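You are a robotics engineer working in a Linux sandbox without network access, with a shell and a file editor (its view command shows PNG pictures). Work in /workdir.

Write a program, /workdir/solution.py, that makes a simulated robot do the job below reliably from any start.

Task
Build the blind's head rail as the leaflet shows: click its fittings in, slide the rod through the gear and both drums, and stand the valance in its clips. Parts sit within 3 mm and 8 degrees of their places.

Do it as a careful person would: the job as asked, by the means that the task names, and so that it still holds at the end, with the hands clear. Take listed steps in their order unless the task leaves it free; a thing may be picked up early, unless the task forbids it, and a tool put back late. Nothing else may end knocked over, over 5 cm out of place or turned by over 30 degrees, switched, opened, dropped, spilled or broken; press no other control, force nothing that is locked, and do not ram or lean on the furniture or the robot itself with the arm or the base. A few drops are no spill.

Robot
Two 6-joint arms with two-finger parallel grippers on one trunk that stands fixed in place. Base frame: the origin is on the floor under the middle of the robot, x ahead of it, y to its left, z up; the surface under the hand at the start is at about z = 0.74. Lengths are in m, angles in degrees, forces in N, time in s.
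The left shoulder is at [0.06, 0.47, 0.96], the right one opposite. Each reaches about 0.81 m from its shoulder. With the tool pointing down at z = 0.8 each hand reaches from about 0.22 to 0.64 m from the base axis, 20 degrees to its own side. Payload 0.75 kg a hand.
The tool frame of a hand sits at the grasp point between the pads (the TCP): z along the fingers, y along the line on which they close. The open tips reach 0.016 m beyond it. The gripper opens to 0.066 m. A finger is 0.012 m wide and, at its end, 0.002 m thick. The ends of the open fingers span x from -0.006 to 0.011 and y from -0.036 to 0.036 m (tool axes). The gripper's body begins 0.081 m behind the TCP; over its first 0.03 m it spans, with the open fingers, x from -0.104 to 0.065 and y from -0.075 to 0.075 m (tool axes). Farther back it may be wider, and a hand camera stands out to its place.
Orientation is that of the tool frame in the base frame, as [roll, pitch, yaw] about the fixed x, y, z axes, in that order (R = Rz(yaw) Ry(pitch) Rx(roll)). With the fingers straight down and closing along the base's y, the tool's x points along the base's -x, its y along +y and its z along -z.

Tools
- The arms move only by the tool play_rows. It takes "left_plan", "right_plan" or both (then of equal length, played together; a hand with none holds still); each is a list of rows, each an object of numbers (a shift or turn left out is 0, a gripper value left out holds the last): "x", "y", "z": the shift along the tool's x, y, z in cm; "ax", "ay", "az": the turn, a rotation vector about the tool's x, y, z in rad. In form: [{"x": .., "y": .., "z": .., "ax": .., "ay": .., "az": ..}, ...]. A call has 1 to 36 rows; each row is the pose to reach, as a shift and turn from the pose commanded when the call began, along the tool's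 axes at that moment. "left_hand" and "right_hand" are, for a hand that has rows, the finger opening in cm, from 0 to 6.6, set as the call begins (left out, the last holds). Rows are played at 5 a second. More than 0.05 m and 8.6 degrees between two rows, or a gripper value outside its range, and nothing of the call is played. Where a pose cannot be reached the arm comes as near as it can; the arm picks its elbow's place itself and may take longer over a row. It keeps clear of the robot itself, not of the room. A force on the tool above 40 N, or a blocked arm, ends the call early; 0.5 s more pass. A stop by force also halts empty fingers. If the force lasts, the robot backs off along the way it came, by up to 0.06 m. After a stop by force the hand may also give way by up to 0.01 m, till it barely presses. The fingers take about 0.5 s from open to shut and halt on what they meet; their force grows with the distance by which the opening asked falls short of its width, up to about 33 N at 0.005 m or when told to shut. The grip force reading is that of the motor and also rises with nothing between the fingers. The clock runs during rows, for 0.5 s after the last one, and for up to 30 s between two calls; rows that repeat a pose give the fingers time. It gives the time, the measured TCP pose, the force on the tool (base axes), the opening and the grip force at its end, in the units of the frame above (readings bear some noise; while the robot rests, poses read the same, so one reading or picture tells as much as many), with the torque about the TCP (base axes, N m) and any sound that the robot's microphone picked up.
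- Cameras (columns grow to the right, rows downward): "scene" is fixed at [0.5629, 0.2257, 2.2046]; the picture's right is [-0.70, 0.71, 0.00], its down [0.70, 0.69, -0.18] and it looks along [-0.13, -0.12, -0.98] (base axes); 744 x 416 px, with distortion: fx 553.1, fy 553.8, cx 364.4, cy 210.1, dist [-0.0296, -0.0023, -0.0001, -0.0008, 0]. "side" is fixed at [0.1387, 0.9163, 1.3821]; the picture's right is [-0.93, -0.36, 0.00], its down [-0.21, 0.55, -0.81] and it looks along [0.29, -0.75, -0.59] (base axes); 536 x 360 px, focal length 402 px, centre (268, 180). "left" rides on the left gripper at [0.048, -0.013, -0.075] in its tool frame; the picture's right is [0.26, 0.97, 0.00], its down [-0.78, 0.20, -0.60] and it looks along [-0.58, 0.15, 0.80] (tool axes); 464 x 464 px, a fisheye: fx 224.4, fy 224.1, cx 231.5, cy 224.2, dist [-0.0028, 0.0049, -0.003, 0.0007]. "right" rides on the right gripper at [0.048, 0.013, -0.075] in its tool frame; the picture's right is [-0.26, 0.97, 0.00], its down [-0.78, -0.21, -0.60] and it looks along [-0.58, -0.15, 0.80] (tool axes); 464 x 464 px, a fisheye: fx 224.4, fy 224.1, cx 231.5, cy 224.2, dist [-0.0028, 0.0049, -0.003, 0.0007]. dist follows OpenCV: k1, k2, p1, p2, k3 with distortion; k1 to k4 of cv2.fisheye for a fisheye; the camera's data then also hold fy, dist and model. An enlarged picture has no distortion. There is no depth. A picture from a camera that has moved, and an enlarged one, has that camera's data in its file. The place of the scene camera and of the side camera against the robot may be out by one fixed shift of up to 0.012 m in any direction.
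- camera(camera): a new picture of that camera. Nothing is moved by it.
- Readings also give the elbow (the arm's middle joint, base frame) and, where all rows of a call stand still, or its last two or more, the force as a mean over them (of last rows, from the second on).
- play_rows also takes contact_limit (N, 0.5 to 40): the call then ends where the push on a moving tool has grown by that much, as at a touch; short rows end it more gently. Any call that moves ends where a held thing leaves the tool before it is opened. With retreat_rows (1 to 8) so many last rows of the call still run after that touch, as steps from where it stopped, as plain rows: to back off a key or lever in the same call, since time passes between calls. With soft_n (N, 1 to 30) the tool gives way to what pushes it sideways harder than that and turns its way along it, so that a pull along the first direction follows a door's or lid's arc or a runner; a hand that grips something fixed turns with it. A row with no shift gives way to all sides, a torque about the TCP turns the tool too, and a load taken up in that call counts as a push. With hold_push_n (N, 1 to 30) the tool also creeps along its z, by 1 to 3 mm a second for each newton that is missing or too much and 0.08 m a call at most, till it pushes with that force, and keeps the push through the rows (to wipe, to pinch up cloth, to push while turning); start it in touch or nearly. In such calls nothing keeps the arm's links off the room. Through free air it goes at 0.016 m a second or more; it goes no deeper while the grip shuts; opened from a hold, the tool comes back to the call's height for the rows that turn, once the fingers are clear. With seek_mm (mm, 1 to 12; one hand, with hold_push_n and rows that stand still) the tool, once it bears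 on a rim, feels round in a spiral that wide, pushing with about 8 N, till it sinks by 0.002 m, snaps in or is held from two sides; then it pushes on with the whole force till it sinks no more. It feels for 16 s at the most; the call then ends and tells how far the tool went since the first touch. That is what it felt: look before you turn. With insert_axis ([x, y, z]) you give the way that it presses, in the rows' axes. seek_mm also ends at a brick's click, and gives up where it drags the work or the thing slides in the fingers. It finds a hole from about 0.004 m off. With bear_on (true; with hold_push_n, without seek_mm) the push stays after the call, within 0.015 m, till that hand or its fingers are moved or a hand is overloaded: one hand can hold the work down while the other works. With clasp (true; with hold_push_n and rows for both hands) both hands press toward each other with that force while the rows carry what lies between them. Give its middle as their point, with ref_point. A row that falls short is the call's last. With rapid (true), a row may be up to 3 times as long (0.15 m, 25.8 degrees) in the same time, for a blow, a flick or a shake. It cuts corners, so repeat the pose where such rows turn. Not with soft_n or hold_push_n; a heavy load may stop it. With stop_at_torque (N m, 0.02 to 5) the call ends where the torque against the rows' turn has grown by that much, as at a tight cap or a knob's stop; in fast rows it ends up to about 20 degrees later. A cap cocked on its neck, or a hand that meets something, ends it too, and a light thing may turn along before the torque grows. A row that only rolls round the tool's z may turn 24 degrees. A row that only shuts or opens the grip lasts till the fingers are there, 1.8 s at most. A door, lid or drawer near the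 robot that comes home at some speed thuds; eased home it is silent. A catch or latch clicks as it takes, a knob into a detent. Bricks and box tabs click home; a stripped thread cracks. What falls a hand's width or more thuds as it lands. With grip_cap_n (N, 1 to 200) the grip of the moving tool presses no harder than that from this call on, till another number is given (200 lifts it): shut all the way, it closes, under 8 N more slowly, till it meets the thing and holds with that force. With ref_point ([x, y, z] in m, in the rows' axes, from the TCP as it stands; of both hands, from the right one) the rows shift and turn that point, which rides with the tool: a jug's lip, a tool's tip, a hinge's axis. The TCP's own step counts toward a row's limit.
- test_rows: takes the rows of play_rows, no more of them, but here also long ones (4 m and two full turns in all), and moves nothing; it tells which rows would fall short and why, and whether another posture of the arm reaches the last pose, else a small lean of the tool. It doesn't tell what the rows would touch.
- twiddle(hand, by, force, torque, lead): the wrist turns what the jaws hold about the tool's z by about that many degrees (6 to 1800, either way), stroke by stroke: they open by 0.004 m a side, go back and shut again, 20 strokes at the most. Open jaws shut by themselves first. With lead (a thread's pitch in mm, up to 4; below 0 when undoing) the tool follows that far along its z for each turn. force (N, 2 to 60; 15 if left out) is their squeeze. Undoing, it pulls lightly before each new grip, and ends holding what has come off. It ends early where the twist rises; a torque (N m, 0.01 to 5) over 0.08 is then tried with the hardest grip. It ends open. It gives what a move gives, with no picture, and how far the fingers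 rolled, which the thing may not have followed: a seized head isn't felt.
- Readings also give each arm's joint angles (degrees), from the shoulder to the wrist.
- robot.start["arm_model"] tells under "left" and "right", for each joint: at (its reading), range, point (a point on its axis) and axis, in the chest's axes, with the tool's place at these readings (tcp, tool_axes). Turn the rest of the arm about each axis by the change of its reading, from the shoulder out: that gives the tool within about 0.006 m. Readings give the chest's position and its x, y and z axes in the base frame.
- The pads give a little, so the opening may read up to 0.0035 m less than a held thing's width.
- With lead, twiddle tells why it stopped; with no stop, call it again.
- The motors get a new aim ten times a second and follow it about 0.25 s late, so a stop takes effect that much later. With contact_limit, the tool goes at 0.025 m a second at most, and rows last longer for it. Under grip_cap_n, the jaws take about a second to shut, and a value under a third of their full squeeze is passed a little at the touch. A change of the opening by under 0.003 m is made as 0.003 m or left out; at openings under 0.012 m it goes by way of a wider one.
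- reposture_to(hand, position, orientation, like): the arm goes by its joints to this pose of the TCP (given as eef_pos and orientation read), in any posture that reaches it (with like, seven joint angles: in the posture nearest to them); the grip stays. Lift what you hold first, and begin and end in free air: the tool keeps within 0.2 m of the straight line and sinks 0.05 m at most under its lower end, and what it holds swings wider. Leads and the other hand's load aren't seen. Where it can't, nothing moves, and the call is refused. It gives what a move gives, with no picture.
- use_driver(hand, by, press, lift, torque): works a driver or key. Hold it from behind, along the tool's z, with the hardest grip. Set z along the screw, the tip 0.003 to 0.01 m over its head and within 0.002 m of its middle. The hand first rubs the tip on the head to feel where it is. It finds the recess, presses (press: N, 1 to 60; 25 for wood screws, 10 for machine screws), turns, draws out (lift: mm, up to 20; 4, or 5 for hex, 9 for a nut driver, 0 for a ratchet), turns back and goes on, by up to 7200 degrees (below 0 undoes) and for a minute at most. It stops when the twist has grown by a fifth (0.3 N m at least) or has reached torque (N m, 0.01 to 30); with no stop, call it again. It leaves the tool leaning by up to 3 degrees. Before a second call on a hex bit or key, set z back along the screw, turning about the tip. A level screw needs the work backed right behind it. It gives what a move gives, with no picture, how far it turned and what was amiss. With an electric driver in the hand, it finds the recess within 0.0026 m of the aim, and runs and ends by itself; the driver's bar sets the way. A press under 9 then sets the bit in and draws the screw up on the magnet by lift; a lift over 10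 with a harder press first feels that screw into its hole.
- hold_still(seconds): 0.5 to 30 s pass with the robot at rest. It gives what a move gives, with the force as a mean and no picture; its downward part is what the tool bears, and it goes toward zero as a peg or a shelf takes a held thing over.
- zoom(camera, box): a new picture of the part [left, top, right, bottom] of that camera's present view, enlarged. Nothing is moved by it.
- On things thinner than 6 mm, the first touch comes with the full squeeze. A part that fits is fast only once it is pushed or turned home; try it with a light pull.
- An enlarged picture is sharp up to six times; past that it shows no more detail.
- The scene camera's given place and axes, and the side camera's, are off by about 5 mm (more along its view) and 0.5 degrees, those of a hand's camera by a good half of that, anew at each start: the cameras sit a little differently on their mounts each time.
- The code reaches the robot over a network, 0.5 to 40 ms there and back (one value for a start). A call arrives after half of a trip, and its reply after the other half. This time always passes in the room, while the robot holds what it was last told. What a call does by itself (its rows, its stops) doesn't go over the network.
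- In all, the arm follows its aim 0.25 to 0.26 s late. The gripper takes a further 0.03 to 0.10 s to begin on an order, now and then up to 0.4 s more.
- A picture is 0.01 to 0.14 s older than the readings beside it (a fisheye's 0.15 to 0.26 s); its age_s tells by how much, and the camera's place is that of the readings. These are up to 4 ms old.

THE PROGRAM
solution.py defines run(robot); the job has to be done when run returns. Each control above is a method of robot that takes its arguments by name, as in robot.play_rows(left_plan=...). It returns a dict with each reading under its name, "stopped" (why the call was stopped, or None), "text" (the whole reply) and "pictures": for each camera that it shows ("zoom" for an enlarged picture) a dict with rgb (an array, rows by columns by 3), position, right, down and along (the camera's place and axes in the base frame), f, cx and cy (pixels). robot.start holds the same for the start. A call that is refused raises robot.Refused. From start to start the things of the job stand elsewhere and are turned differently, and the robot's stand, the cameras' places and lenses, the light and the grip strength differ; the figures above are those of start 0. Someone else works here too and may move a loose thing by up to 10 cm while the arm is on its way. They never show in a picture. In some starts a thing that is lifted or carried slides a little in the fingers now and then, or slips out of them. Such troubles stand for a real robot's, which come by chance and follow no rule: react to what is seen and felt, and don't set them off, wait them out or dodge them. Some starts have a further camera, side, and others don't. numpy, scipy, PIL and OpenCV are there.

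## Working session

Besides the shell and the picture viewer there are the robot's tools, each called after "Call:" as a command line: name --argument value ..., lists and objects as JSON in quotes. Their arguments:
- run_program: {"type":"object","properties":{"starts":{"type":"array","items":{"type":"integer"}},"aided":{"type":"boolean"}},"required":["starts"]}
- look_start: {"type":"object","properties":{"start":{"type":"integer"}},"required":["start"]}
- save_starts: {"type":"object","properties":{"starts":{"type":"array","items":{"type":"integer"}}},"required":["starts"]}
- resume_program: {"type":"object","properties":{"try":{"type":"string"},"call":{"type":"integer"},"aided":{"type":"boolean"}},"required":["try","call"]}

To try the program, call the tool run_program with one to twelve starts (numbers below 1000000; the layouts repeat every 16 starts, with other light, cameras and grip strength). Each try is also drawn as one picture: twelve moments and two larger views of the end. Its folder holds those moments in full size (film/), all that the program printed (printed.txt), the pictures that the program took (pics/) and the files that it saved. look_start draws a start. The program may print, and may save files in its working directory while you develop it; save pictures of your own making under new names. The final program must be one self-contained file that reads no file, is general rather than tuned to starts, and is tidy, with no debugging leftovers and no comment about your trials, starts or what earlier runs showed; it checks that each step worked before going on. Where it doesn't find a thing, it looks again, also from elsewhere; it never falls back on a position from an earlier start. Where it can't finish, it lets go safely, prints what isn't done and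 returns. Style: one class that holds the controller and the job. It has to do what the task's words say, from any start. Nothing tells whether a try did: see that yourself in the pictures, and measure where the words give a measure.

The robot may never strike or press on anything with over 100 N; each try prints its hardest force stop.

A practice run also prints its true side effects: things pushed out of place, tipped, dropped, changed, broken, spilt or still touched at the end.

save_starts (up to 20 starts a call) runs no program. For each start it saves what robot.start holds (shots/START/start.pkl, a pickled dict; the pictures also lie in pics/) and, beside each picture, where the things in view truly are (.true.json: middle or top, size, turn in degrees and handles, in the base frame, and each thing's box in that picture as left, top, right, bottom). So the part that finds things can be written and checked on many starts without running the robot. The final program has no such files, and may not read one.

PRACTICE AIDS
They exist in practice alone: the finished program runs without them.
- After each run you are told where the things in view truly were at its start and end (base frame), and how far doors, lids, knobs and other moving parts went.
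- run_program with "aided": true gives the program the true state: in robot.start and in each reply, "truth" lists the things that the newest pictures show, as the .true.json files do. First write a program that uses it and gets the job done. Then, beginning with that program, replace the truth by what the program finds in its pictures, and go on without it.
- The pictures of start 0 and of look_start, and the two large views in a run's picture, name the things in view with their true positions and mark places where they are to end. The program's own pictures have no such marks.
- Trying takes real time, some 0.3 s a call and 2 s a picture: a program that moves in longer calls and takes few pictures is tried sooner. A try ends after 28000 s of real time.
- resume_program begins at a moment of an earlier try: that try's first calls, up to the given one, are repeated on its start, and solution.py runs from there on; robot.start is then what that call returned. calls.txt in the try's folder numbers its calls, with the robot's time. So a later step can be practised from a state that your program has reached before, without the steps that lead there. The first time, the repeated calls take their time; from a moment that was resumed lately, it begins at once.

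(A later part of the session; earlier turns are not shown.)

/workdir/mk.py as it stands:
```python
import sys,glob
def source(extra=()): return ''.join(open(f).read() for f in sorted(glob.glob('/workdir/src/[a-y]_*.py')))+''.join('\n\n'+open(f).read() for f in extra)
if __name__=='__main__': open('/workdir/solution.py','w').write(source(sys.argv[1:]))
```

Call:
run_program --starts '[108,109,110,111,112,113,114,115,116,117,118,119]'

```text
start 108: the program ran to its end; ended at 1618 s after 747 calls; force stops 0; side effects: none; picture: runs/040_start108/film.png
truly, at the start (base frame, m): head rail middle [0.47, 0.16, 0.761], turned -90.0 degrees; ladder drum middle [0.265, 0.219, 0.753], turned 76.0 degrees; ladder drum middle [0.343, 0.387, 0.757], turned 104.0 degrees; tilt rod middle [0.554, 0.206, 0.759], turned -80.0 degrees; valance middle [0.597, 0.214, 0.772], turned -80.0 degrees; tilt gear middle [0.374, 0.496, 0.753], turned 97.0 degrees; cord lock middle [0.303, 0.018, 0.756], turned -82.0 degrees; drum cradle middle [0.442, 0.577, 0.757], turned 76.0 degrees; drum cover middle [0.38, -0.04, 0.75], turned 94.0 degrees; end plate middle [0.554, -0.086, 0.745], turned -126.0 degrees; drum cradle middle [0.458, 0.491, 0.757], turned 120.0 degrees; drum cover middle [0.521, -0.165, 0.75], turned -74.0 degrees; end plate middle [0.39, -0.142, 0.745], turned -131.0 degrees; valance clip middle [0.469, 0.423, 0.748], turned -113.0 degrees; valance clip middle [0.379, 0.075, 0.748], turned -107.0 degrees; valance clip middle [0.302, -0.152, 0.748], turned -74.0 degrees
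truly, at the end (base frame, m): head rail middle [0.456, 0.151, 0.761], turned -89.0 degrees; ladder drum middle [0.453, 0.25, 0.764], turned 91.0 degrees; ladder drum middle [0.458, 0.05, 0.764], turned -89.0 degrees; tilt rod middle [0.455, 0.176, 0.763], turned -89.0 degrees; valance middle [0.42, 0.151, 0.772], turned -89.0 degrees; tilt gear middle [0.452, 0.323, 0.76], turned 91.0 degrees; cord lock middle [0.459, -0.017, 0.759], turned -89.0 degrees; drum cradle middle [0.453, 0.251, 0.761], turned 91.0 degrees; drum cover middle [0.453, 0.251, 0.782], turned 92.0 degrees; end plate middle [0.46, -0.061, 0.762], turned 91.0 degrees; drum cradle middle [0.458, 0.051, 0.761], turned -89.0 degrees; drum cover middle [0.458, 0.051, 0.782], turned -89.0 degrees; end plate middle [0.451, 0.364, 0.762], turned 91.0 degrees; valance clip middle [0.42, 0.289, 0.763], turned -89.0 degrees; valance clip middle [0.426, 0.013, 0.763], turned -88.0 degrees; valance clip middle [0.423, 0.151, 0.763], turned -89.0 degrees
While fitting the left end plate: it does not click this way up.
While fitting the left end plate: it does not click this way up.

start 109: the program ran to its end; ended at 1598 s after 760 calls; force stops 0; side effects: none; picture: runs/040_start109/film.png
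truly, at the start (base frame, m): head rail middle [0.481, 0.202, 0.761], turned -90.0 degrees; ladder drum middle [0.48, 0.46, 0.753], turned 168.0 degrees; ladder drum middle [0.358, -0.089, 0.753], turned -74.0 degrees; tilt rod middle [0.549, 0.157, 0.759], turned -91.0 degrees; valance middle [0.592, 0.156, 0.772], turned -91.0 degrees; tilt gear middle [0.373, 0.591, 0.753], turned -147.0 degrees; cord lock middle [0.468, -0.114, 0.756], turned 127.0 degrees; drum cradle middle [0.368, 0.45, 0.757], turned -37.0 degrees; drum cover middle [0.412, -0.218, 0.75], turned -33.0 degrees; end plate middle [0.294, -0.161, 0.745], turned 156.0 degrees; drum cradle middle [0.554, 0.439, 0.757], turned -94.0 degrees; drum cover middle [0.258, 0.321, 0.75], turned -9.0 degrees; end plate middle [0.266, -0.01, 0.745], turned -99.0 degrees; valance clip middle [0.416, 0.32, 0.748], turned -155.0 degrees; valance clip middle [0.374, 0.152, 0.752], turned -4.0 degrees; valance clip middle [0.338, 0.013, 0.748], turned -51.0 degrees
truly, at the end (base frame, m): head rail middle [0.476, 0.202, 0.761], turned -89.0 degrees; ladder drum middle [0.475, 0.301, 0.764], turned -89.0 degrees; ladder drum middle [0.477, 0.1, 0.764], turned -89.0 degrees; tilt rod middle [0.476, 0.226, 0.763], turned -89.0 degrees; valance middle [0.441, 0.202, 0.772], turned -89.0 degrees; tilt gear middle [0.474, 0.374, 0.76], turned 90.0 degrees; cord lock middle [0.478, 0.034, 0.759], turned -89.0 degrees; drum cradle middle [0.478, 0.102, 0.761], turned 91.0 degrees; drum cover middle [0.478, 0.102, 0.782], turned -89.0 degrees; end plate middle [0.474, 0.414, 0.762], turned 91.0 degrees; drum cradle middle [0.475, 0.302, 0.761], turned -89.0 degrees; drum cover middle [0.475, 0.302, 0.782], turned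 -89.0 degrees; end plate middle [0.479, -0.011, 0.762], turned 91.0 degrees; valance clip middle [0.443, 0.339, 0.763], turned -89.0 degrees; valance clip middle [0.446, 0.063, 0.763], turned -88.0 degrees; valance clip middle [0.444, 0.201, 0.763], turned -89.0 degrees
While fitting the cord lock: the cord lock is not where it was.
While fitting the left drum cover: the left arm was stopped: out of reach.
While fitting the right end plate: it does not click this way up.

start 110: the program ran to its end; ended at 1833 s after 829 calls; force stops 0; side effects: none; picture: runs/040_start110/film.png
truly, at the start (base frame, m): head rail middle [0.42, 0.11, 0.761], turned -90.0 degrees; ladder drum middle [0.516, 0.386, 0.753], turned 114.0 degrees; ladder drum middle [0.215, 0.399, 0.753], turned -115.0 degrees; tilt rod middle [0.501, 0.128, 0.759], turned -96.0 degrees; valance middle [0.544, 0.123, 0.772], turned -96.0 degrees; tilt gear middle [0.297, 0.513, 0.753], turned 85.0 degrees; cord lock middle [0.583, -0.172, 0.756], turned -78.0 degrees; drum cradle middle [0.285, 0.424, 0.757], turned -67.0 degrees; drum cover middle [0.436, -0.269, 0.75], turned -78.0 degrees; end plate middle [0.505, -0.324, 0.745], turned -153.0 degrees; drum cradle middle [0.391, 0.378, 0.757], turned 19.0 degrees; drum cover middle [0.293, -0.307, 0.75], turned -166.0 degrees; end plate middle [0.283, -0.199, 0.745], turned -172.0 degrees; valance clip middle [0.214, 0.3, 0.748], turned -133.0 degrees; valance clip middle [0.359, 0.089, 0.748], turned -64.0 degrees; valance clip middle [0.31, -0.136, 0.748], turned 65.0 degrees
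truly, at the end (base frame, m): head rail middle [0.418, 0.109, 0.761], turned -90.0 degrees; ladder drum middle [0.418, 0.208, 0.764], turned -90.0 degrees; ladder drum middle [0.418, 0.008, 0.764], turned 90.0 degrees; tilt rod middle [0.418, 0.133, 0.763], turned -90.0 degrees; valance middle [0.383, 0.109, 0.772], turned -90.0 degrees; tilt gear middle [0.418, 0.281, 0.76], turned 90.0 degrees; cord lock middle [0.419, -0.059, 0.759], turned -89.0 degrees; drum cradle middle [0.419, 0.009, 0.761], turned 90.0 degrees; drum cover middle [0.418, 0.209, 0.782], turned -90.0 degrees; end plate middle [0.419, -0.103, 0.762], turned -90.0 degrees; drum cradle middle [0.418, 0.209, 0.761], turned 90.0 degrees; drum cover middle [0.419, 0.009, 0.782], turned -90.0 degrees; end plate middle [0.418, 0.322, 0.762], turned 90.0 degrees; valance clip middle [0.386, -0.029, 0.763], turned -90.0 degrees; valance clip middle [0.386, 0.109, 0.763], turned -90.0 degrees; valance clip middle [0.386, 0.247, 0.763], turned -89.0 degrees
While fitting the cord lock: the fingers missed the cord lock.
While fitting the left end plate: it does not click this way up.
While fitting the left end plate: it does not click this way up.

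start 111: the program ran to its end; ended at 1382 s after 664 calls; force stops 0; side effects: none; picture: runs/040_start111/film.png
truly, at the start (base frame, m): head rail middle [0.425, 0.131, 0.761], turned -90.0 degrees; ladder drum middle [0.278, 0.01, 0.753], turned -136.0 degrees; ladder drum middle [0.205, 0.35, 0.753], turned -94.0 degrees; tilt rod middle [0.505, 0.243, 0.759], turned -84.0 degrees; valance middle [0.548, 0.248, 0.772], turned -84.0 degrees; tilt gear middle [0.262, 0.453, 0.753], turned 147.0 degrees; cord lock middle [0.33, -0.036, 0.756], turned -103.0 degrees; drum cradle middle [0.241, 0.583, 0.757], turned 118.0 degrees; drum cover middle [0.245, -0.118, 0.75], turned 102.0 degrees; end plate middle [0.34, -0.125, 0.745], turned 166.0 degrees; drum cradle middle [0.372, 0.676, 0.757], turned 81.0 degrees; drum cover middle [0.563, -0.266, 0.75], turned 53.0 degrees; end plate middle [0.321, -0.207, 0.745], turned -78.0 degrees; valance clip middle [0.443, 0.522, 0.748], turned 127.0 degrees; valance clip middle [0.354, 0.349, 0.748], turned -103.0 degrees; valance clip middle [0.356, 0.231, 0.748], turned 10.0 degrees
truly, at the end (base frame, m): head rail middle [0.427, 0.125, 0.761], turned -92.0 degrees; ladder drum middle [0.43, 0.224, 0.764], turned -92.0 degrees; ladder drum middle [0.423, 0.024, 0.764], turned -92.0 degrees; tilt rod middle [0.427, 0.149, 0.763], turned -92.0 degrees; valance middle [0.392, 0.124, 0.772], turned -92.0 degrees; tilt gear middle [0.432, 0.297, 0.76], turned 88.0 degrees; cord lock middle [0.422, -0.043, 0.759], turned -92.0 degrees; drum cradle middle [0.424, 0.025, 0.761], turned -92.0 degrees; drum cover middle [0.43, 0.225, 0.782], turned 88.0 degrees; end plate middle [0.421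, -0.087, 0.762], turned -91.0 degrees; drum cradle middle [0.43, 0.225, 0.761], turned 88.0 degrees; drum cover middle [0.424, 0.025, 0.782], turned 88.0 degrees; end plate middle [0.433, 0.338, 0.762], turned 89.0 degrees; valance clip middle [0.399, 0.264, 0.763], turned -92.0 degrees; valance clip middle [0.391, -0.012, 0.763], turned -91.0 degrees; valance clip middle [0.395, 0.126, 0.763], turned -91.0 degrees
While fitting the right end plate: the fingers missed the end plate.
While fitting the right end plate: it does not click this way up.

start 112: the program ran to its end; ended at 1807 s after 882 calls; force stops 1, the hardest at 40 N; side effects: none; picture: runs/040_start112/film.png
truly, at the start (base frame, m): head rail middle [0.52, 0.11, 0.761], turned -90.0 degrees; ladder drum middle [0.374, -0.014, 0.753], turned 166.0 degrees; ladder drum middle [0.318, 0.22, 0.753], turned -87.0 degrees; tilt rod middle [0.59, 0.122, 0.759], turned -87.0 degrees; valance middle [0.633, 0.124, 0.772], turned -87.0 degrees; tilt gear middle [0.423, 0.43, 0.753], turned -68.0 degrees; cord lock middle [0.546, -0.302, 0.756], turned -121.0 degrees; drum cradle middle [0.508, 0.479, 0.757], turned 2.0 degrees; drum cover middle [0.388, -0.107, 0.75], turned -49.0 degrees; end plate middle [0.493, -0.199, 0.745], turned 130.0 degrees; drum cradle middle [0.412, 0.539, 0.757], turned -33.0 degrees; drum cover middle [0.406, -0.225, 0.75], turned 82.0 degrees; end plate middle [0.307, -0.063, 0.745], turned 61.0 degrees; valance clip middle [0.43, 0.279, 0.751], turned 1.0 degrees; valance clip middle [0.448, 0.006, 0.748], turned -170.0 degrees; valance clip middle [0.315, 0.088, 0.748], turned -75.0 degrees
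truly, at the end (base frame, m): head rail middle [0.51, 0.082, 0.761], turned -90.0 degrees; ladder drum middle [0.51, -0.02, 0.764], turned -90.0 degrees; ladder drum middle [0.509, 0.18, 0.764], turned 90.0 degrees; tilt rod middle [0.51, 0.106, 0.763], turned -90.0 degrees; valance middle [0.474, 0.081, 0.772], turned -90.0 degrees; tilt gear middle [0.509, 0.254, 0.76], turned 91.0 degrees; cord lock middle [0.512, -0.086, 0.759], turned -90.0 degrees; drum cradle middle [0.509, 0.182, 0.761], turned 91.0 degrees; drum cover middle [0.511, -0.018, 0.782], turned 92.0 degrees; end plate middle [0.509, 0.294, 0.762], turned -89.0 degrees; drum cradle middle [0.511, -0.018, 0.761], turned -89.0 degrees; drum cover middle [0.509, 0.182, 0.782], turned -90.0 degrees; end plate middle [0.512, -0.131, 0.762], turned 91.0 degrees; valance clip middle [0.479, -0.057, 0.763], turned -89.0 degrees; valance clip middle [0.478, 0.081, 0.763], turned -90.0 degrees; valance clip middle [0.477, 0.219, 0.763], turned -90.0 degrees
While fitting the left end plate: it does not click this way up.
While fitting the middle valance clip: the right arm was stopped: stopped in row 5 (right hand): the force on the tool passed its limit at 40 N (the readings are from after the stop); the commanded pose is now the measured one.

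start 113: the program ran to its end; ended at 1530 s after 726 calls; force stops 0; side effects: none; picture: runs/040_start113/film.png
truly, at the start (base frame, m): head rail middle [0.432, 0.08, 0.761], turned -90.0 degrees; ladder drum middle [0.267, 0.499, 0.753], turned 69.0 degrees; ladder drum middle [0.345, -0.011, 0.753], turned 161.0 degrees; tilt rod middle [0.493, 0.119, 0.759], turned -90.0 degrees; valance middle [0.536, 0.119, 0.772], turned -90.0 degrees; tilt gear middle [0.341, 0.539, 0.753], turned 69.0 degrees; cord lock middle [0.265, -0.087, 0.756], turned -141.0 degrees; drum cradle middle [0.539, 0.409, 0.757], turned -53.0 degrees; drum cover middle [0.368, -0.186, 0.75], turned -90.0 degrees; end plate middle [0.277, -0.297, 0.745], turned 101.0 degrees; drum cradle middle [0.222, 0.652, 0.757], turned 105.0 degrees; drum cover middle [0.433, -0.207, 0.75], turned 106.0 degrees; end plate middle [0.583, -0.188, 0.745], turned 9.0 degrees; valance clip middle [0.21, 0.101, 0.748], turned -105.0 degrees; valance clip middle [0.568, -0.074, 0.748], turned 16.0 degrees; valance clip middle [0.243, 0.36, 0.748], turned 126.0 degrees
truly, at the end (base frame, m): head rail middle [0.422, 0.078, 0.761], turned -92.0 degrees; ladder drum middle [0.418, -0.023, 0.764], turned 88.0 degrees; ladder drum middle [0.425, 0.177, 0.764], turned 88.0 degrees; tilt rod middle [0.423, 0.102, 0.763], turned -92.0 degrees; valance middle [0.387, 0.08, 0.772], turned -92.0 degrees; tilt gear middle [0.428, 0.25, 0.76], turned -92.0 degrees; cord lock middle [0.415, -0.09, 0.759], turned 88.0 degrees; drum cradle middle [0.426, 0.178, 0.761], turned -92.0 degrees; drum cover middle [0.418, -0.022, 0.782], turned -93.0 degrees; end plate middle [0.43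, 0.291, 0.762], turned -92.0 degrees; drum cradle middle [0.418, -0.022, 0.761], turned -93.0 degrees; drum cover middle [0.426, 0.178, 0.782], turned 88.0 degrees; end plate middle [0.414, -0.134, 0.762], turned 88.0 degrees; valance clip middle [0.39, 0.079, 0.763], turned -91.0 degrees; valance clip middle [0.384, -0.058, 0.763], turned -92.0 degrees; valance clip middle [0.395, 0.217, 0.763], turned -92.0 degrees
While fitting the tilt gear: the tilt gear is not where it was.
While fitting the right end plate: it does not click this way up.

start 114: the program ran to its end; ended at 1745 s after 845 calls; force stops 0; side effects: none; picture: runs/040_start114/film.png
truly, at the start (base frame, m): head rail middle [0.518, 0.245, 0.761], turned -90.0 degrees; ladder drum middle [0.308, 0.348, 0.753], turned 124.0 degrees; ladder drum middle [0.301, 0.587, 0.753], turned 116.0 degrees; tilt rod middle [0.595, 0.229, 0.759], turned -89.0 degrees; valance middle [0.638, 0.23, 0.772], turned -89.0 degrees; tilt gear middle [0.659, 0.51, 0.753], turned 76.0 degrees; cord lock middle [0.466, -0.087, 0.756], turned -53.0 degrees; drum cradle middle [0.441, 0.692, 0.757], turned 148.0 degrees; drum cover middle [0.322, -0.144, 0.75], turned 132.0 degrees; end plate middle [0.642, -0.085, 0.745], turned 7.0 degrees; drum cradle middle [0.352, 0.687, 0.757], turned -159.0 degrees; drum cover middle [0.328, 0.029, 0.75], turned 22.0 degrees; end plate middle [0.358, 0.128, 0.745], turned 96.0 degrees; valance clip middle [0.329, 0.221, 0.748], turned 20.0 degrees; valance clip middle [0.423, 0.566, 0.748], turned -25.0 degrees; valance clip middle [0.448, 0.326, 0.751], turned -21.0 degrees
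truly, at the end (base frame, m): head rail middle [0.507, 0.251, 0.761], turned -91.0 degrees; ladder drum middle [0.508, 0.35, 0.764], turned -90.0 degrees; ladder drum middle [0.507, 0.15, 0.764], turned 89.0 degrees; tilt rod middle [0.508, 0.275, 0.763], turned -91.0 degrees; valance middle [0.471, 0.252, 0.772], turned -91.0 degrees; tilt gear middle [0.509, 0.423, 0.76], turned -91.0 degrees; cord lock middle [0.506, 0.083, 0.759], turned 89.0 degrees; drum cradle middle [0.506, 0.151, 0.761], turned -91.0 degrees; drum cover middle [0.506, 0.151, 0.782], turned 89.0 degrees; end plate middle [0.505, 0.039, 0.762], turned -91.0 degrees; drum cradle middle [0.508, 0.351, 0.761], turned -90.0 degrees; drum cover middle [0.508, 0.351, 0.782], turned 90.0 degrees; end plate middle [0.509, 0.464, 0.762], turned -92.0 degrees; valance clip middle [0.475, 0.251, 0.763], turned -91.0 degrees; valance clip middle [0.476, 0.389, 0.763], turned -91.0 degrees; valance clip middle [0.474, 0.113, 0.763], turned -91.0 degrees
While fitting the cord lock: the fingers missed the cord lock.
While fitting the left end plate: it does not click this way up.
While fitting the right end plate: it does not click this way up.

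start 115: the program ran to its end; ended at 1895 s after 874 calls; force stops 0; side effects: none; picture: runs/040_start115/film.png
truly, at the start (base frame, m): head rail middle [0.42, 0.06, 0.761], turned -90.0 degrees; ladder drum middle [0.214, 0.336, 0.753], turned 1.0 degrees; ladder drum middle [0.228, 0.199, 0.753], turned -100.0 degrees; tilt rod middle [0.478, 0.06, 0.759], turned -90.0 degrees; valance middle [0.521, 0.061, 0.772], turned -90.0 degrees; tilt gear middle [0.523, 0.439, 0.753], turned -3.0 degrees; cord lock middle [0.328, -0.071, 0.756], turned -21.0 degrees; drum cradle middle [0.404, 0.565, 0.757], turned 120.0 degrees; drum cover middle [0.407, -0.23, 0.75], turned -102.0 degrees; end plate middle [0.583, -0.17, 0.745], turned 156.0 degrees; drum cradle middle [0.282, 0.356, 0.757], turned -151.0 degrees; drum cover middle [0.208, -0.12, 0.75], turned 170.0 degrees; end plate middle [0.263, -0.229, 0.745], turned -150.0 degrees; valance clip middle [0.245, 0.057, 0.753], turned -163.0 degrees; valance clip middle [0.33, -0.148, 0.748], turned 40.0 degrees; valance clip middle [0.348, 0.158, 0.748], turned -57.0 degrees
truly, at the end (base frame, m): head rail middle [0.409, 0.061, 0.761], turned -88.0 degrees; ladder drum middle [0.406, 0.16, 0.764], turned -88.0 degrees; ladder drum middle [0.412, -0.04, 0.764], turned -88.0 degrees; tilt rod middle [0.408, 0.085, 0.763], turned -88.0 degrees; valance middle [0.373, 0.061, 0.772], turned -88.0 degrees; tilt gear middle [0.404, 0.233, 0.76], turned -89.0 degrees; cord lock middle [0.415, -0.107, 0.759], turned 91.0 degrees; drum cradle middle [0.406, 0.161, 0.761], turned -88.0 degrees; drum cover middle [0.406, 0.161, 0.782], turned 92.0 degrees; end plate middle [0.402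, 0.274, 0.762], turned 92.0 degrees; drum cradle middle [0.412, -0.039, 0.761], turned 91.0 degrees; drum cover middle [0.412, -0.039, 0.782], turned 92.0 degrees; end plate middle [0.416, -0.151, 0.762], turned -88.0 degrees; valance clip middle [0.381, -0.078, 0.763], turned -87.0 degrees; valance clip middle [0.373, 0.198, 0.763], turned -88.0 degrees; valance clip middle [0.377, 0.06, 0.763], turned -87.0 degrees
While fitting the left end plate: it does not click this way up.
While fitting the left end plate: it does not click this way up.

start 116: the program ran to its end; ended at 1568 s after 771 calls; force stops 0; side effects: none; picture: runs/040_start116/film.png
truly, at the start (base frame, m): head rail middle [0.52, 0.16, 0.761], turned -90.0 degrees; ladder drum middle [0.445, 0.114, 0.753], turned 165.0 degrees; ladder drum middle [0.354, 0.373, 0.759], turned -63.0 degrees; tilt rod middle [0.589, 0.171, 0.759], turned -89.0 degrees; valance middle [0.632, 0.172, 0.772], turned -89.0 degrees; tilt gear middle [0.358, 0.513, 0.753], turned -139.0 degrees; cord lock middle [0.587, -0.107, 0.756], turned 169.0 degrees; drum cradle middle [0.462, 0.497, 0.757], turned -29.0 degrees; drum cover middle [0.426, -0.022, 0.75], turned -113.0 degrees; end plate middle [0.422, -0.102, 0.745], turned -8.0 degrees; drum cradle middle [0.454, 0.231, 0.757], turned 176.0 degrees; drum cover middle [0.387, -0.175, 0.75], turned 53.0 degrees; end plate middle [0.511, -0.221, 0.745], turned -6.0 degrees; valance clip middle [0.338, 0.319, 0.751], turned -177.0 degrees; valance clip middle [0.292, 0.372, 0.748], turned 26.0 degrees; valance clip middle [0.312, 0.146, 0.748], turned 39.0 degrees
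truly, at the end (base frame, m): head rail middle [0.511, 0.172, 0.761], turned -92.0 degrees; ladder drum middle [0.514, 0.271, 0.764], turned -92.0 degrees; ladder drum middle [0.508, 0.071, 0.764], turned 88.0 degrees; tilt rod middle [0.512, 0.196, 0.763], turned -92.0 degrees; valance middle [0.475, 0.171, 0.772], turned -92.0 degrees; tilt gear middle [0.516, 0.344, 0.76], turned -92.0 degrees; cord lock middle [0.506, 0.004, 0.759], turned -91.0 degrees; drum cradle middle [0.514, 0.272, 0.761], turned -91.0 degrees; drum cover middle [0.514, 0.272, 0.782], turned 88.0 degrees; end plate middle [0.505, -0.04, 0.762], turned -91.0 degrees; drum cradle middle [0.508, 0.072, 0.761], turned -92.0 degrees; drum cover middle [0.508, 0.072, 0.782], turned 88.0 degrees; end plate middle [0.517, 0.385, 0.762], turned 88.0 degrees; valance clip middle [0.475, 0.035, 0.763], turned -91.0 degrees; valance clip middle [0.483, 0.311, 0.763], turned -92.0 degrees; valance clip middle [0.479, 0.173, 0.763], turned -91.0 degrees
While fitting the left drum cradle: the fingers missed the drum cradle.
While fitting the right end plate: it does not click this way up.

start 117: the program ran to its end; ended at 1719 s after 801 calls; force stops 1, the hardest at 40 N; side effects: none; picture: runs/040_start117/film.png
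truly, at the start (base frame, m): head rail middle [0.415, 0.265, 0.761], turned -91.0 degrees; ladder drum middle [0.347, 0.5, 0.753], turned 70.0 degrees; ladder drum middle [0.217, 0.359, 0.753], turned -172.0 degrees; tilt rod middle [0.486, 0.158, 0.759], turned -88.0 degrees; valance middle [0.529, 0.16, 0.772], turned -88.0 degrees; tilt gear middle [0.281, 0.54, 0.753], turned -101.0 degrees; cord lock middle [0.284, -0.239, 0.756], turned -11.0 degrees; drum cradle middle [0.27, 0.658, 0.757], turned -64.0 degrees; drum cover middle [0.211, 0.227, 0.75], turned 73.0 degrees; end plate middle [0.407, -0.254, 0.745], turned 144.0 degrees; drum cradle middle [0.43, 0.593, 0.757], turned -81.0 degrees; drum cover middle [0.31, -0.142, 0.75], turned 33.0 degrees; end plate middle [0.507, -0.182, 0.745], turned 145.0 degrees; valance clip middle [0.288, 0.412, 0.754], turned 140.0 degrees; valance clip middle [0.456, -0.079, 0.748], turned 69.0 degrees; valance clip middle [0.26, -0.023, 0.748], turned 126.0 degrees
truly, at the end (base frame, m): head rail middle [0.425, 0.26, 0.761], turned -92.0 degrees; ladder drum middle [0.427, 0.359, 0.764], turned -92.0 degrees; ladder drum middle [0.422, 0.159, 0.764], turned 88.0 degrees; tilt rod middle [0.425, 0.284, 0.763], turned -92.0 degrees; valance middle [0.389, 0.263, 0.772], turned -92.0 degrees; tilt gear middle [0.43, 0.432, 0.76], turned 88.0 degrees; cord lock middle [0.42, 0.092, 0.759], turned -91.0 degrees; drum cradle middle [0.422, 0.16, 0.761], turned -92.0 degrees; drum cover middle [0.427, 0.36, 0.782], turned 89.0 degrees; end plate middle [0.431, 0.473, 0.762], turned -92.0 degrees; drum cradle middle [0.427, 0.36, 0.761], turned -92.0 degrees; drum cover middle [0.422, 0.16, 0.782], turned 89.0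 degrees; end plate middle [0.419, 0.048, 0.762], turned -92.0 degrees; valance clip middle [0.392, 0.261, 0.763], turned -91.0 degrees; valance clip middle [0.388, 0.123, 0.763], turned -91.0 degrees; valance clip middle [0.396, 0.399, 0.763], turned -92.0 degrees
While fitting the left end plate: it does not click this way up.
While fitting the left end plate: the left arm was stopped: stopped in row 10 (left hand): the force on the tool passed its limit at 40 N (the readings are from after the stop); the commanded pose is now the measured one.
While fitting the left end plate: it does not click this way up.

start 118: the program ran to its end; ended at 1812 s after 858 calls; force stops 0; side effects: none; picture: runs/040_start118/film.png
truly, at the start (base frame, m): head rail middle [0.52, 0.06, 0.761], turned -90.0 degrees; ladder drum middle [0.531, 0.522, 0.753], turned -159.0 degrees; ladder drum middle [0.45, 0.097, 0.753], turned -98.0 degrees; tilt rod middle [0.591, 0.134, 0.759], turned -92.0 degrees; valance middle [0.634, 0.132, 0.772], turned -92.0 degrees; tilt gear middle [0.405, 0.328, 0.753], turned -6.0 degrees; cord lock middle [0.537, -0.255, 0.756], turned 113.0 degrees; drum cradle middle [0.519, 0.594, 0.757], turned 94.0 degrees; drum cover middle [0.437, -0.215, 0.75], turned 115.0 degrees; end plate middle [0.444, -0.105, 0.745], turned 166.0 degrees; drum cradle middle [0.536, 0.361, 0.757], turned 179.0 degrees; drum cover middle [0.453, -0.036, 0.75], turned -92.0 degrees; end plate middle [0.334, -0.108, 0.745], turned -19.0 degrees; valance clip middle [0.687, 0.107, 0.748], turned 14.0 degrees; valance clip middle [0.456, 0.21, 0.748], turned 77.0 degrees; valance clip middle [0.318, 0.187, 0.748], turned -155.0 degrees
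truly, at the end (base frame, m): head rail middle [0.521, 0.025, 0.761], turned -88.0 degrees; ladder drum middle [0.519, 0.125, 0.764], turned 92.0 degrees; ladder drum middle [0.524, -0.076, 0.764], turned -88.0 degrees; tilt rod middle [0.521, 0.05, 0.763], turned -88.0 degrees; valance middle [0.486, 0.025, 0.772], turned -88.0 degrees; tilt gear middle [0.517, 0.197, 0.76], turned 92.0 degrees; cord lock middle [0.526, -0.142, 0.759], turned 91.0 degrees; drum cradle middle [0.524, -0.075, 0.761], turned -88.0 degrees; drum cover middle [0.524, -0.075, 0.782], turned -89.0 degrees; end plate middle [0.527, -0.187, 0.762], turned 92.0 degrees; drum cradle middle [0.519, 0.125, 0.761], turned 92.0 degrees; drum cover middle [0.519, 0.125, 0.782], turned -89.0 degrees; end plate middle [0.516, 0.238, 0.762], turned 91.0 degrees; valance clip middle [0.493, -0.113, 0.763], turned -87.0 degrees; valance clip middle [0.489, 0.025, 0.763], turned -88.0 degrees; valance clip middle [0.485, 0.163, 0.763], turned -89.0 degrees

start 119: the program ran to its end; ended at 1374 s after 663 calls; force stops 0; side effects: none; picture: runs/040_start119/film.png
truly, at the start (base frame, m): head rail middle [0.419, 0.262, 0.761], turned -93.0 degrees; ladder drum middle [0.514, 0.694, 0.753], turned -117.0 degrees; ladder drum middle [0.217, 0.447, 0.753], turned -149.0 degrees; tilt rod middle [0.492, 0.26, 0.759], turned -90.0 degrees; valance middle [0.535, 0.26, 0.772], turned -90.0 degrees; tilt gear middle [0.398, 0.559, 0.753], turned 176.0 degrees; cord lock middle [0.286, 0.123, 0.756], turned 5.0 degrees; drum cradle middle [0.44, 0.662, 0.757], turned -118.0 degrees; drum cover middle [0.614, -0.03, 0.75], turned 56.0 degrees; end plate middle [0.425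, -0.077, 0.745], turned -170.0 degrees; drum cradle middle [0.323, 0.593, 0.757], turned 31.0 degrees; drum cover middle [0.337, -0.067, 0.75], turned -100.0 degrees; end plate middle [0.251, -0.098, 0.745], turned 127.0 degrees; valance clip middle [0.258, -0.004, 0.748], turned 124.0 degrees; valance clip middle [0.589, 0.278, 0.748], turned 95.0 degrees; valance clip middle [0.233, 0.139, 0.748], turned -169.0 degrees
truly, at the end (base frame, m): head rail middle [0.418, 0.261, 0.761], turned -92.0 degrees; ladder drum middle [0.422, 0.36, 0.764], turned 88.0 degrees; ladder drum middle [0.414, 0.16, 0.764], turned 88.0 degrees; tilt rod middle [0.419, 0.285, 0.763], turned -92.0 degrees; valance middle [0.383, 0.263, 0.772], turned -92.0 degrees; tilt gear middle [0.425, 0.433, 0.76], turned 87.0 degrees; cord lock middle [0.412, 0.094, 0.759], turned -92.0 degrees; drum cradle middle [0.422, 0.361, 0.761], turned -92.0 degrees; drum cover middle [0.414, 0.162, 0.782], turned -93.0 degrees; end plate middle [0.41, 0.049, 0.762], turned -92.0 degrees; drum cradle middle [0.414, 0.162, 0.761], turned 88.0 degrees; drum cover middle [0.422, 0.361, 0.782], turned 87.0 degrees; end plate middle [0.426, 0.474, 0.762], turned 88.0 degrees; valance clip middle [0.391, 0.401, 0.763], turned -92.0 degrees; valance clip middle [0.38, 0.125, 0.763], turned -92.0 degrees; valance clip middle [0.386, 0.263, 0.763], turned -92.0 degrees
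While fitting the right end plate: it does not click this way up.
```

```bash
cd /workdir; for s in 112 117; do grep -B12 -A10 " STOP " runs/040_start$s/log.txt | cut -c1-150; echo; done; for s in $(seq 108 119); do echo -n "$s: snaps $(grep -c 'SOUND.*snap' runs/040_start$s/log.txt) pops $(grep -c 'SOUND.*pop' runs/040_start$s/log.txt) other $(grep SOUND runs/040_start$s/log.txt | grep -v -E 'snap|pop' | wc -l) gear tries $(grep -c 'slide -189' runs/040_start$s/log.txt) vala "; grep offset runs/040_start$s/log.txt | tail -1 | cut -c14-70; done; ls runs/040_start108
```

```text
1510.6 c723   look144 clip79[ 0.  -0.   0.2] rail91[-1.1 -0.   0.2] boar65 rod54 crad64
1515.9 c727   sink 4 [-0.6 -0.8  2.9] -> [ 0.7 -0.2  0.4 -0.   0.2  0.2] 0.57
1515.9 c727   offset [ 0.2 -1.4 32.4] [-0.2 -0.   0.2]
1517.4 c729   look145 clip69[ 0.   0.1 -0.2] rail87[-0.1  0.3 -0.3] boar74 rod50 crad71
1524.0 c733   sink 4 [-0.1  0.8 19.7] -> [ 0.4  3.1  4.2  0.1 -0.6  0.3] 0.48
1524.0 c733   offset [-3.1  0.5  3.1] [0.6 0.1 0.3]
1525.9 c734   bear 22 [ 0.5 -0.  -1.1 -0.1 -0.8  0.8]
1528.9 c736   bear 30 [ 0.3 -0.5 -3.4 -0.3 -0.8  0.9]
1531.9 c738   bear 36 [-0.1  0.3 -3.7 -0.1 -1.2  1.3]
1533.2 c739   offset [-2.1 -0.5  0.4] [ 2.8 -0.6  3.8]
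1535.0 c741   SHIFT clip held [ 5.5  0.1  2.4 -0.2  8.6  0.1]
1535.0 c741   look146 clip84[ 0.   0.1 -0. ] rail85[-0.8 -0.8 -0.5] boar87 rod46 crad72
1537.2 c742 STOP stopped in row 5 (right hand): the force on the tool passed its limit at 40 N (the readings are from after the stop); the commanded p
1538.0 c743 TROUBLE the right arm was stopped: stopped in row 5 (right hand): the force on the tool passed its limit at 40 N (the readings are from af
1540.6 c745 PUT clip [410.5 -54.9 747.9]
1546.0 c747   look147 clip75[-0.2  0.1  0. ] rail67[-1.  -0.2  0.1] vala83 cove80
1550.1 c749   sink 1 [0.3 0.2 4.7] -> [0.5 0.5 1.2 0.5 0.1 0.1] 0.54
1551.4 c750   fingers 25.4 -> 25.4
1554.1 c751 SURVEY
1565.5 c763   lost []
1565.5 c763 PICK clip left w9 o25 tw0 final0 cost4.1 [389.7 -50.8 747.9] z [ 5.7 -2.1 -7.9]
1585.6 c766   look148 clip70[-0.8  2.8  2.6] rail76[-0.6 -0.6  2.6] boar73 vala72
1590.7 c769   sink 2 [ 1.1 -1.1 19.6] -> [-0.4  0.8  0.4  0.1  0.1  0.1] 0.78

 895.0 c419   in hand [ 0.3  0.1  0.9 -0.  -0.  -0.3]
 895.0 c419 INSERT plat on rail release16 z [-2.6  0.1 -9.7]
 905.0 c422   SHIFT plat held [ 3.2  0.5 -0.4 -1.1  5.1 -1.3]
 905.0 c422   look92 rail70[-1.  -0.4 -0.1] plat65[-0.6  0.1  0.5] boar53 cove58 gear38
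 907.5 c424   look93 plat47[ 0.2 -0.   0.1] rail59[0.4 0.3 0.2] gear48 rod70 crad60
 909.8 c425   sink 1 [ 0.7 -1.5 10.1] -> [-0.8 -0.2 -1.8  0.2  0.2 -0.1] 0.62
 913.9 c426   offset [-0.  -1.2 35.2] [ 0.1 -0.   0.3]
 915.6 c428   look94 plat55[-0.2  0.  -0.1] rail57[1.5 0.5 0. ] gear48 rod72 crad61
 921.2 c432   sink 4 [-2.3 -1.3 10.3] -> [-0.1  0.2 -1.2  0.3  0.2 -0.1] 0.62
 925.1 c433   offset [-0.3 -1.2 34.4] [ 0.3 -0.2  0.2]
 927.0 c435   SHIFT plat held [ 1.9  0.  -2.5  0.1 -1.4  0.4]
 927.0 c435   look95 plat51[ 0.  0. -0.] rail45[ 4.3  0.8 -0.3] gear46 rod62
 930.9 c437 STOP stopped in row 10 (left hand): the force on the tool passed its limit at 40 N (the readings are from after the stop); the commanded p
 931.6 c438 TROUBLE the left arm was stopped: stopped in row 10 (left hand): the force on the tool passed its limit at 40 N (the readings are from aft
 935.0 c440 PUT plat [359.6 -30.5 740. ]
 944.7 c443   SHIFT plat held [ -8.7   0.2  -0.1  -0.4 -16.9   0.8]
 944.7 c443   look96 plat59[-0.7  0.1  0.3] rail51[-1.  0.  0.] clip69 plat57
 949.2 c445   sink 1 [ 0.1 -0.3  9.5] -> [-0.1 -1.2  2.7 -0.3  0.2 -0.1] 0.71
 950.5 c446   fingers 27.0 -> 27.0
 953.0 c447 SURVEY
 964.0 c458   lost []
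 964.0 c458 PICK plat left w11 o27 tw0 final1 cost0.6 [359.6 -30.5 758.4] z [ 2.6 -0.4 -9.7]
 991.1 c461   look97 plat56[ 0.5 -1.6  0.3] rail55[ 2.1 -0.9  0.6] clip52 clip65

108: snaps 11 pops 0 other 0 gear tries 1 vala  offset [-0.6 -0.4  0. ] [-0.2 -0.1 -0. ]
109: snaps 11 pops 0 other 0 gear tries 1 vala  offset [-1.  -0.8  0.1] [-0.2  0.1 -0. ]
110: snaps 11 pops 0 other 0 gear tries 1 vala  offset [-0.8 -0.2 -0.1] [-0. -0.  0.]
111: snaps 11 pops 0 other 0 gear tries 1 vala  offset [ 2.  -0.3 -0.1] [-0.2 -0.   0.1]
112: snaps 11 pops 0 other 0 gear tries 1 vala  offset [ 0.1 -1.  -0.1] [ 0.2 -0.  -0. ]
113: snaps 11 pops 0 other 0 gear tries 1 vala  offset [-0.   0.1  0.1] [1.6 0.1 0. ]
114: snaps 11 pops 0 other 0 gear tries 1 vala  offset [-1.4 -0.9  0.1] [ 0.3 -0.  -0. ]
115: snaps 11 pops 0 other 0 gear tries 1 vala  offset [-1.3 -0.9 -0.1] [ 0.3 -0.1 -0. ]
116: snaps 11 pops 0 other 0 gear tries 3 vala  offset [ 1.4 -0.7  0.1] [ 0.1 -0.  -0. ]
117: snaps 11 pops 0 other 0 gear tries 1 vala  offset [-1.4 -0.9  0.1] [0.1 0.  0. ]
118: snaps 12 pops 1 other 0 gear tries 1 vala  offset [-1.3 -0.8  0. ] [-0.3 -0.1 -0. ]
119: snaps 11 pops 0 other 0 gear tries 1 vala  offset [-0.5 -0.6 -0. ] [-0.  0.  0.]
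calls.log
calls.txt
ck_prep.pkl
ck_s0.pkl
ck_s1.pkl
ck_s10.pkl
ck_s11.pkl
ck_s12.pkl
ck_s13.pkl
ck_s14.pkl
ck_s2.pkl
ck_s3.pkl
ck_s4.pkl
ck_s5.pkl
ck_s6.pkl
ck_s7.pkl
ck_s8.pkl
ck_s9.pkl
film
film.png
log.txt
ov
pics
printed.txt
raw
solution.py
```

```bash
cd /workdir && python3 mk.py && python3 -c "import solution" && cmp <(cat src/[a-y]_*.py) solution.py; sed -n 1,40p solution.py; grep -n -E "^\s*#|  # " solution.py | cut -c1-150; grep -n -i -E "open\(|pickle|truth|debug|trial|start [0-9]|print\(" solution.py | cut -c1-150; grep -c "^class " solution.py
```

```text
"""Builds a blind's head rail with two arms.

The parts are known as solids. The scene camera finds them by colour and outline. Before each grasp and each narrow gap,
a hand's camera measures them closely, by fitting their edges to its picture; that also shows how far the soft arms are
from their readings. A planner picks the hands and grips, and puts a part down on its way if it needs turning over.
"""
import contextlib
import itertools
import math
from types import SimpleNamespace as Record

import cv2
import numpy as np
from scipy.spatial import ConvexHull
from scipy.spatial.transform import Rotation

MM = 0.001
DEG = math.pi / 180
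X, Y, Z = np.eye(3)
DOUBT_UNITS = np.repeat([MM, DEG], 3)       # of how far a pose may be off: three shifts, then three turns


# ---------------------------------------------------------------- rigid poses

def unit(v):
    return v / (np.linalg.norm(v, axis=-1, keepdims=True) + 1e-12)


def rotation(vector):
    return cv2.Rodrigues(np.asarray(vector, float))[0]


def rotvec(matrix):
    sine = 0.5 * np.array([matrix[2, 1] - matrix[1, 2], matrix[0, 2] - matrix[2, 0], matrix[1, 0] - matrix[0, 1]])
    size, cosine = math.sqrt(sine @ sine), 0.5 * (matrix[0, 0] + matrix[1, 1] + matrix[2, 2] - 1)
    if cosine < -0.9:
        return Rotation.from_matrix(matrix[:3, :3]).as_rotvec()
    return sine * (math.atan2(size, cosine) / size) if size > 1e-12 else sine


20:DOUBT_UNITS = np.repeat([MM, DEG], 3)       # of how far a pose may be off: three shifts, then three turns
23:# ---------------------------------------------------------------- rigid poses
80:# ---------------------------------------------------------------- solids made of convex pieces (corners in mm)
177:# ---------------------------------------------------------------- cameras
223:# ---------------------------------------------------------------- fitting the edges of solids to a picture
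225:EDGE_TRUST = 0.2                # what one edge sample counts, as its neighbours tell much the same
444:# ---------------------------------------------------------------- the arms: turning base, shoulder, elbow, ball wrist
447:FRICTION = np.array([0.30, 0.58, 0.40, 0.10, 0.10, 0.35]) * DEG     # how far a moving joint trails its aim
448:GIVE = np.array([1.33, 0.21, 0.24, 0.90, 0.45, 5.00]) * DEG         # how far a joint yields to 1 N m
449:SHOULDER_BACK = -35 * DEG                                           # farther back, the upper arm meets its own base
530:# ---------------------------------------------------------------- the gripper (mm, in the tool's frame)
534:DROP = 0.004                    # how far a thing may fall, where the fingers would meet the table before it does
535:CRUISE = TABLE + 0.075          # the height at which the hand and its load pass over the work
536:TIP = shift(3.8, 0, 15.6)       # the middle between the fingertips
589:# ---------------------------------------------------------------- the kit (mm; x along the rail, z up)
668:# A tint is a list of shades: (brightness, red, blue) against the table in logarithms, then their spreads.
706:# ---------------------------------------------------------------- how the parts can be held, and where they go
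779:# The rail is held down by the right cover's knob, or by its floor near the right end.
781:# The shut fingers push the rod in these poses about its rear end.
785:HOLES = (-185, -120, 80)        # where the holes of the gear and of the drums begin along the rail
787:# A clip can wait on the board's fin for a new grip.
790:# A cover that is let go on its edge at this slant falls on its feet.
792:DRUM_DROP = 5                   # a drum is let go this far above its seat, which leaves the fingers more room
817:# ---------------------------------------------------------------- finding things in a view from above
819:GRAIN = 0.8 * MM                            # the size of a pixel on the table
820:WORK_AREA = (0.15, 0.86, -0.46, 0.82)       # x from, x to, y from, y to
1009:# ---------------------------------------------------------------- the job
1013:FEELERS = [(0, 0), (0, 0), (1, 0), (-1, 0), (0, 1), (0, -1)]        # where to aim, try after try, at a gap
1014:# An end plate fills the rail's width, so it goes in one corner first, comes up against that wall, and is straightened
1015:# along it. A row is: mm across the rail, mm above the rim, and degrees of tilt.
1018:# A view is: metres along the rail, reach, height, and the hand's roll, pitch and spin.
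1045:    # ------------------------------------------------------------ driving the arms
1173:    # ------------------------------------------------------------ knowing where things are
1174:    #
1175:    # One Kalman filter holds the arms' joint errors, the cameras' places and the things' poses. Cameras and things
1176:    # are nodes: each has a frame in its parent, which is the room (None), an arm's tool or another thing.
1290:    # ------------------------------------------------------------ measuring in pictures
1349:    # ------------------------------------------------------------ looking
1433:    # ------------------------------------------------------------ searching
1542:    # ------------------------------------------------------------ planning
1738:    # ------------------------------------------------------------ moving about
1790:    # ------------------------------------------------------------ picking up and putting down
1875:    # ------------------------------------------------------------ lowering parts into the rail
2030:    # ------------------------------------------------------------ the rod
2187:    # ------------------------------------------------------------ the whole job
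2225:            print('A latch was heard to open, and no click tells that it has shut again.')
2247:                print(f'While fitting {step.name}: {trouble}.')
2257:            print(f'Giving up: {trouble}.')
2265:                print(f'While clearing the hands: {trouble}.')
2267:        print(f'Not done: {", ".join(undone)}.' if undone else 'The head rail is built.')
1
```

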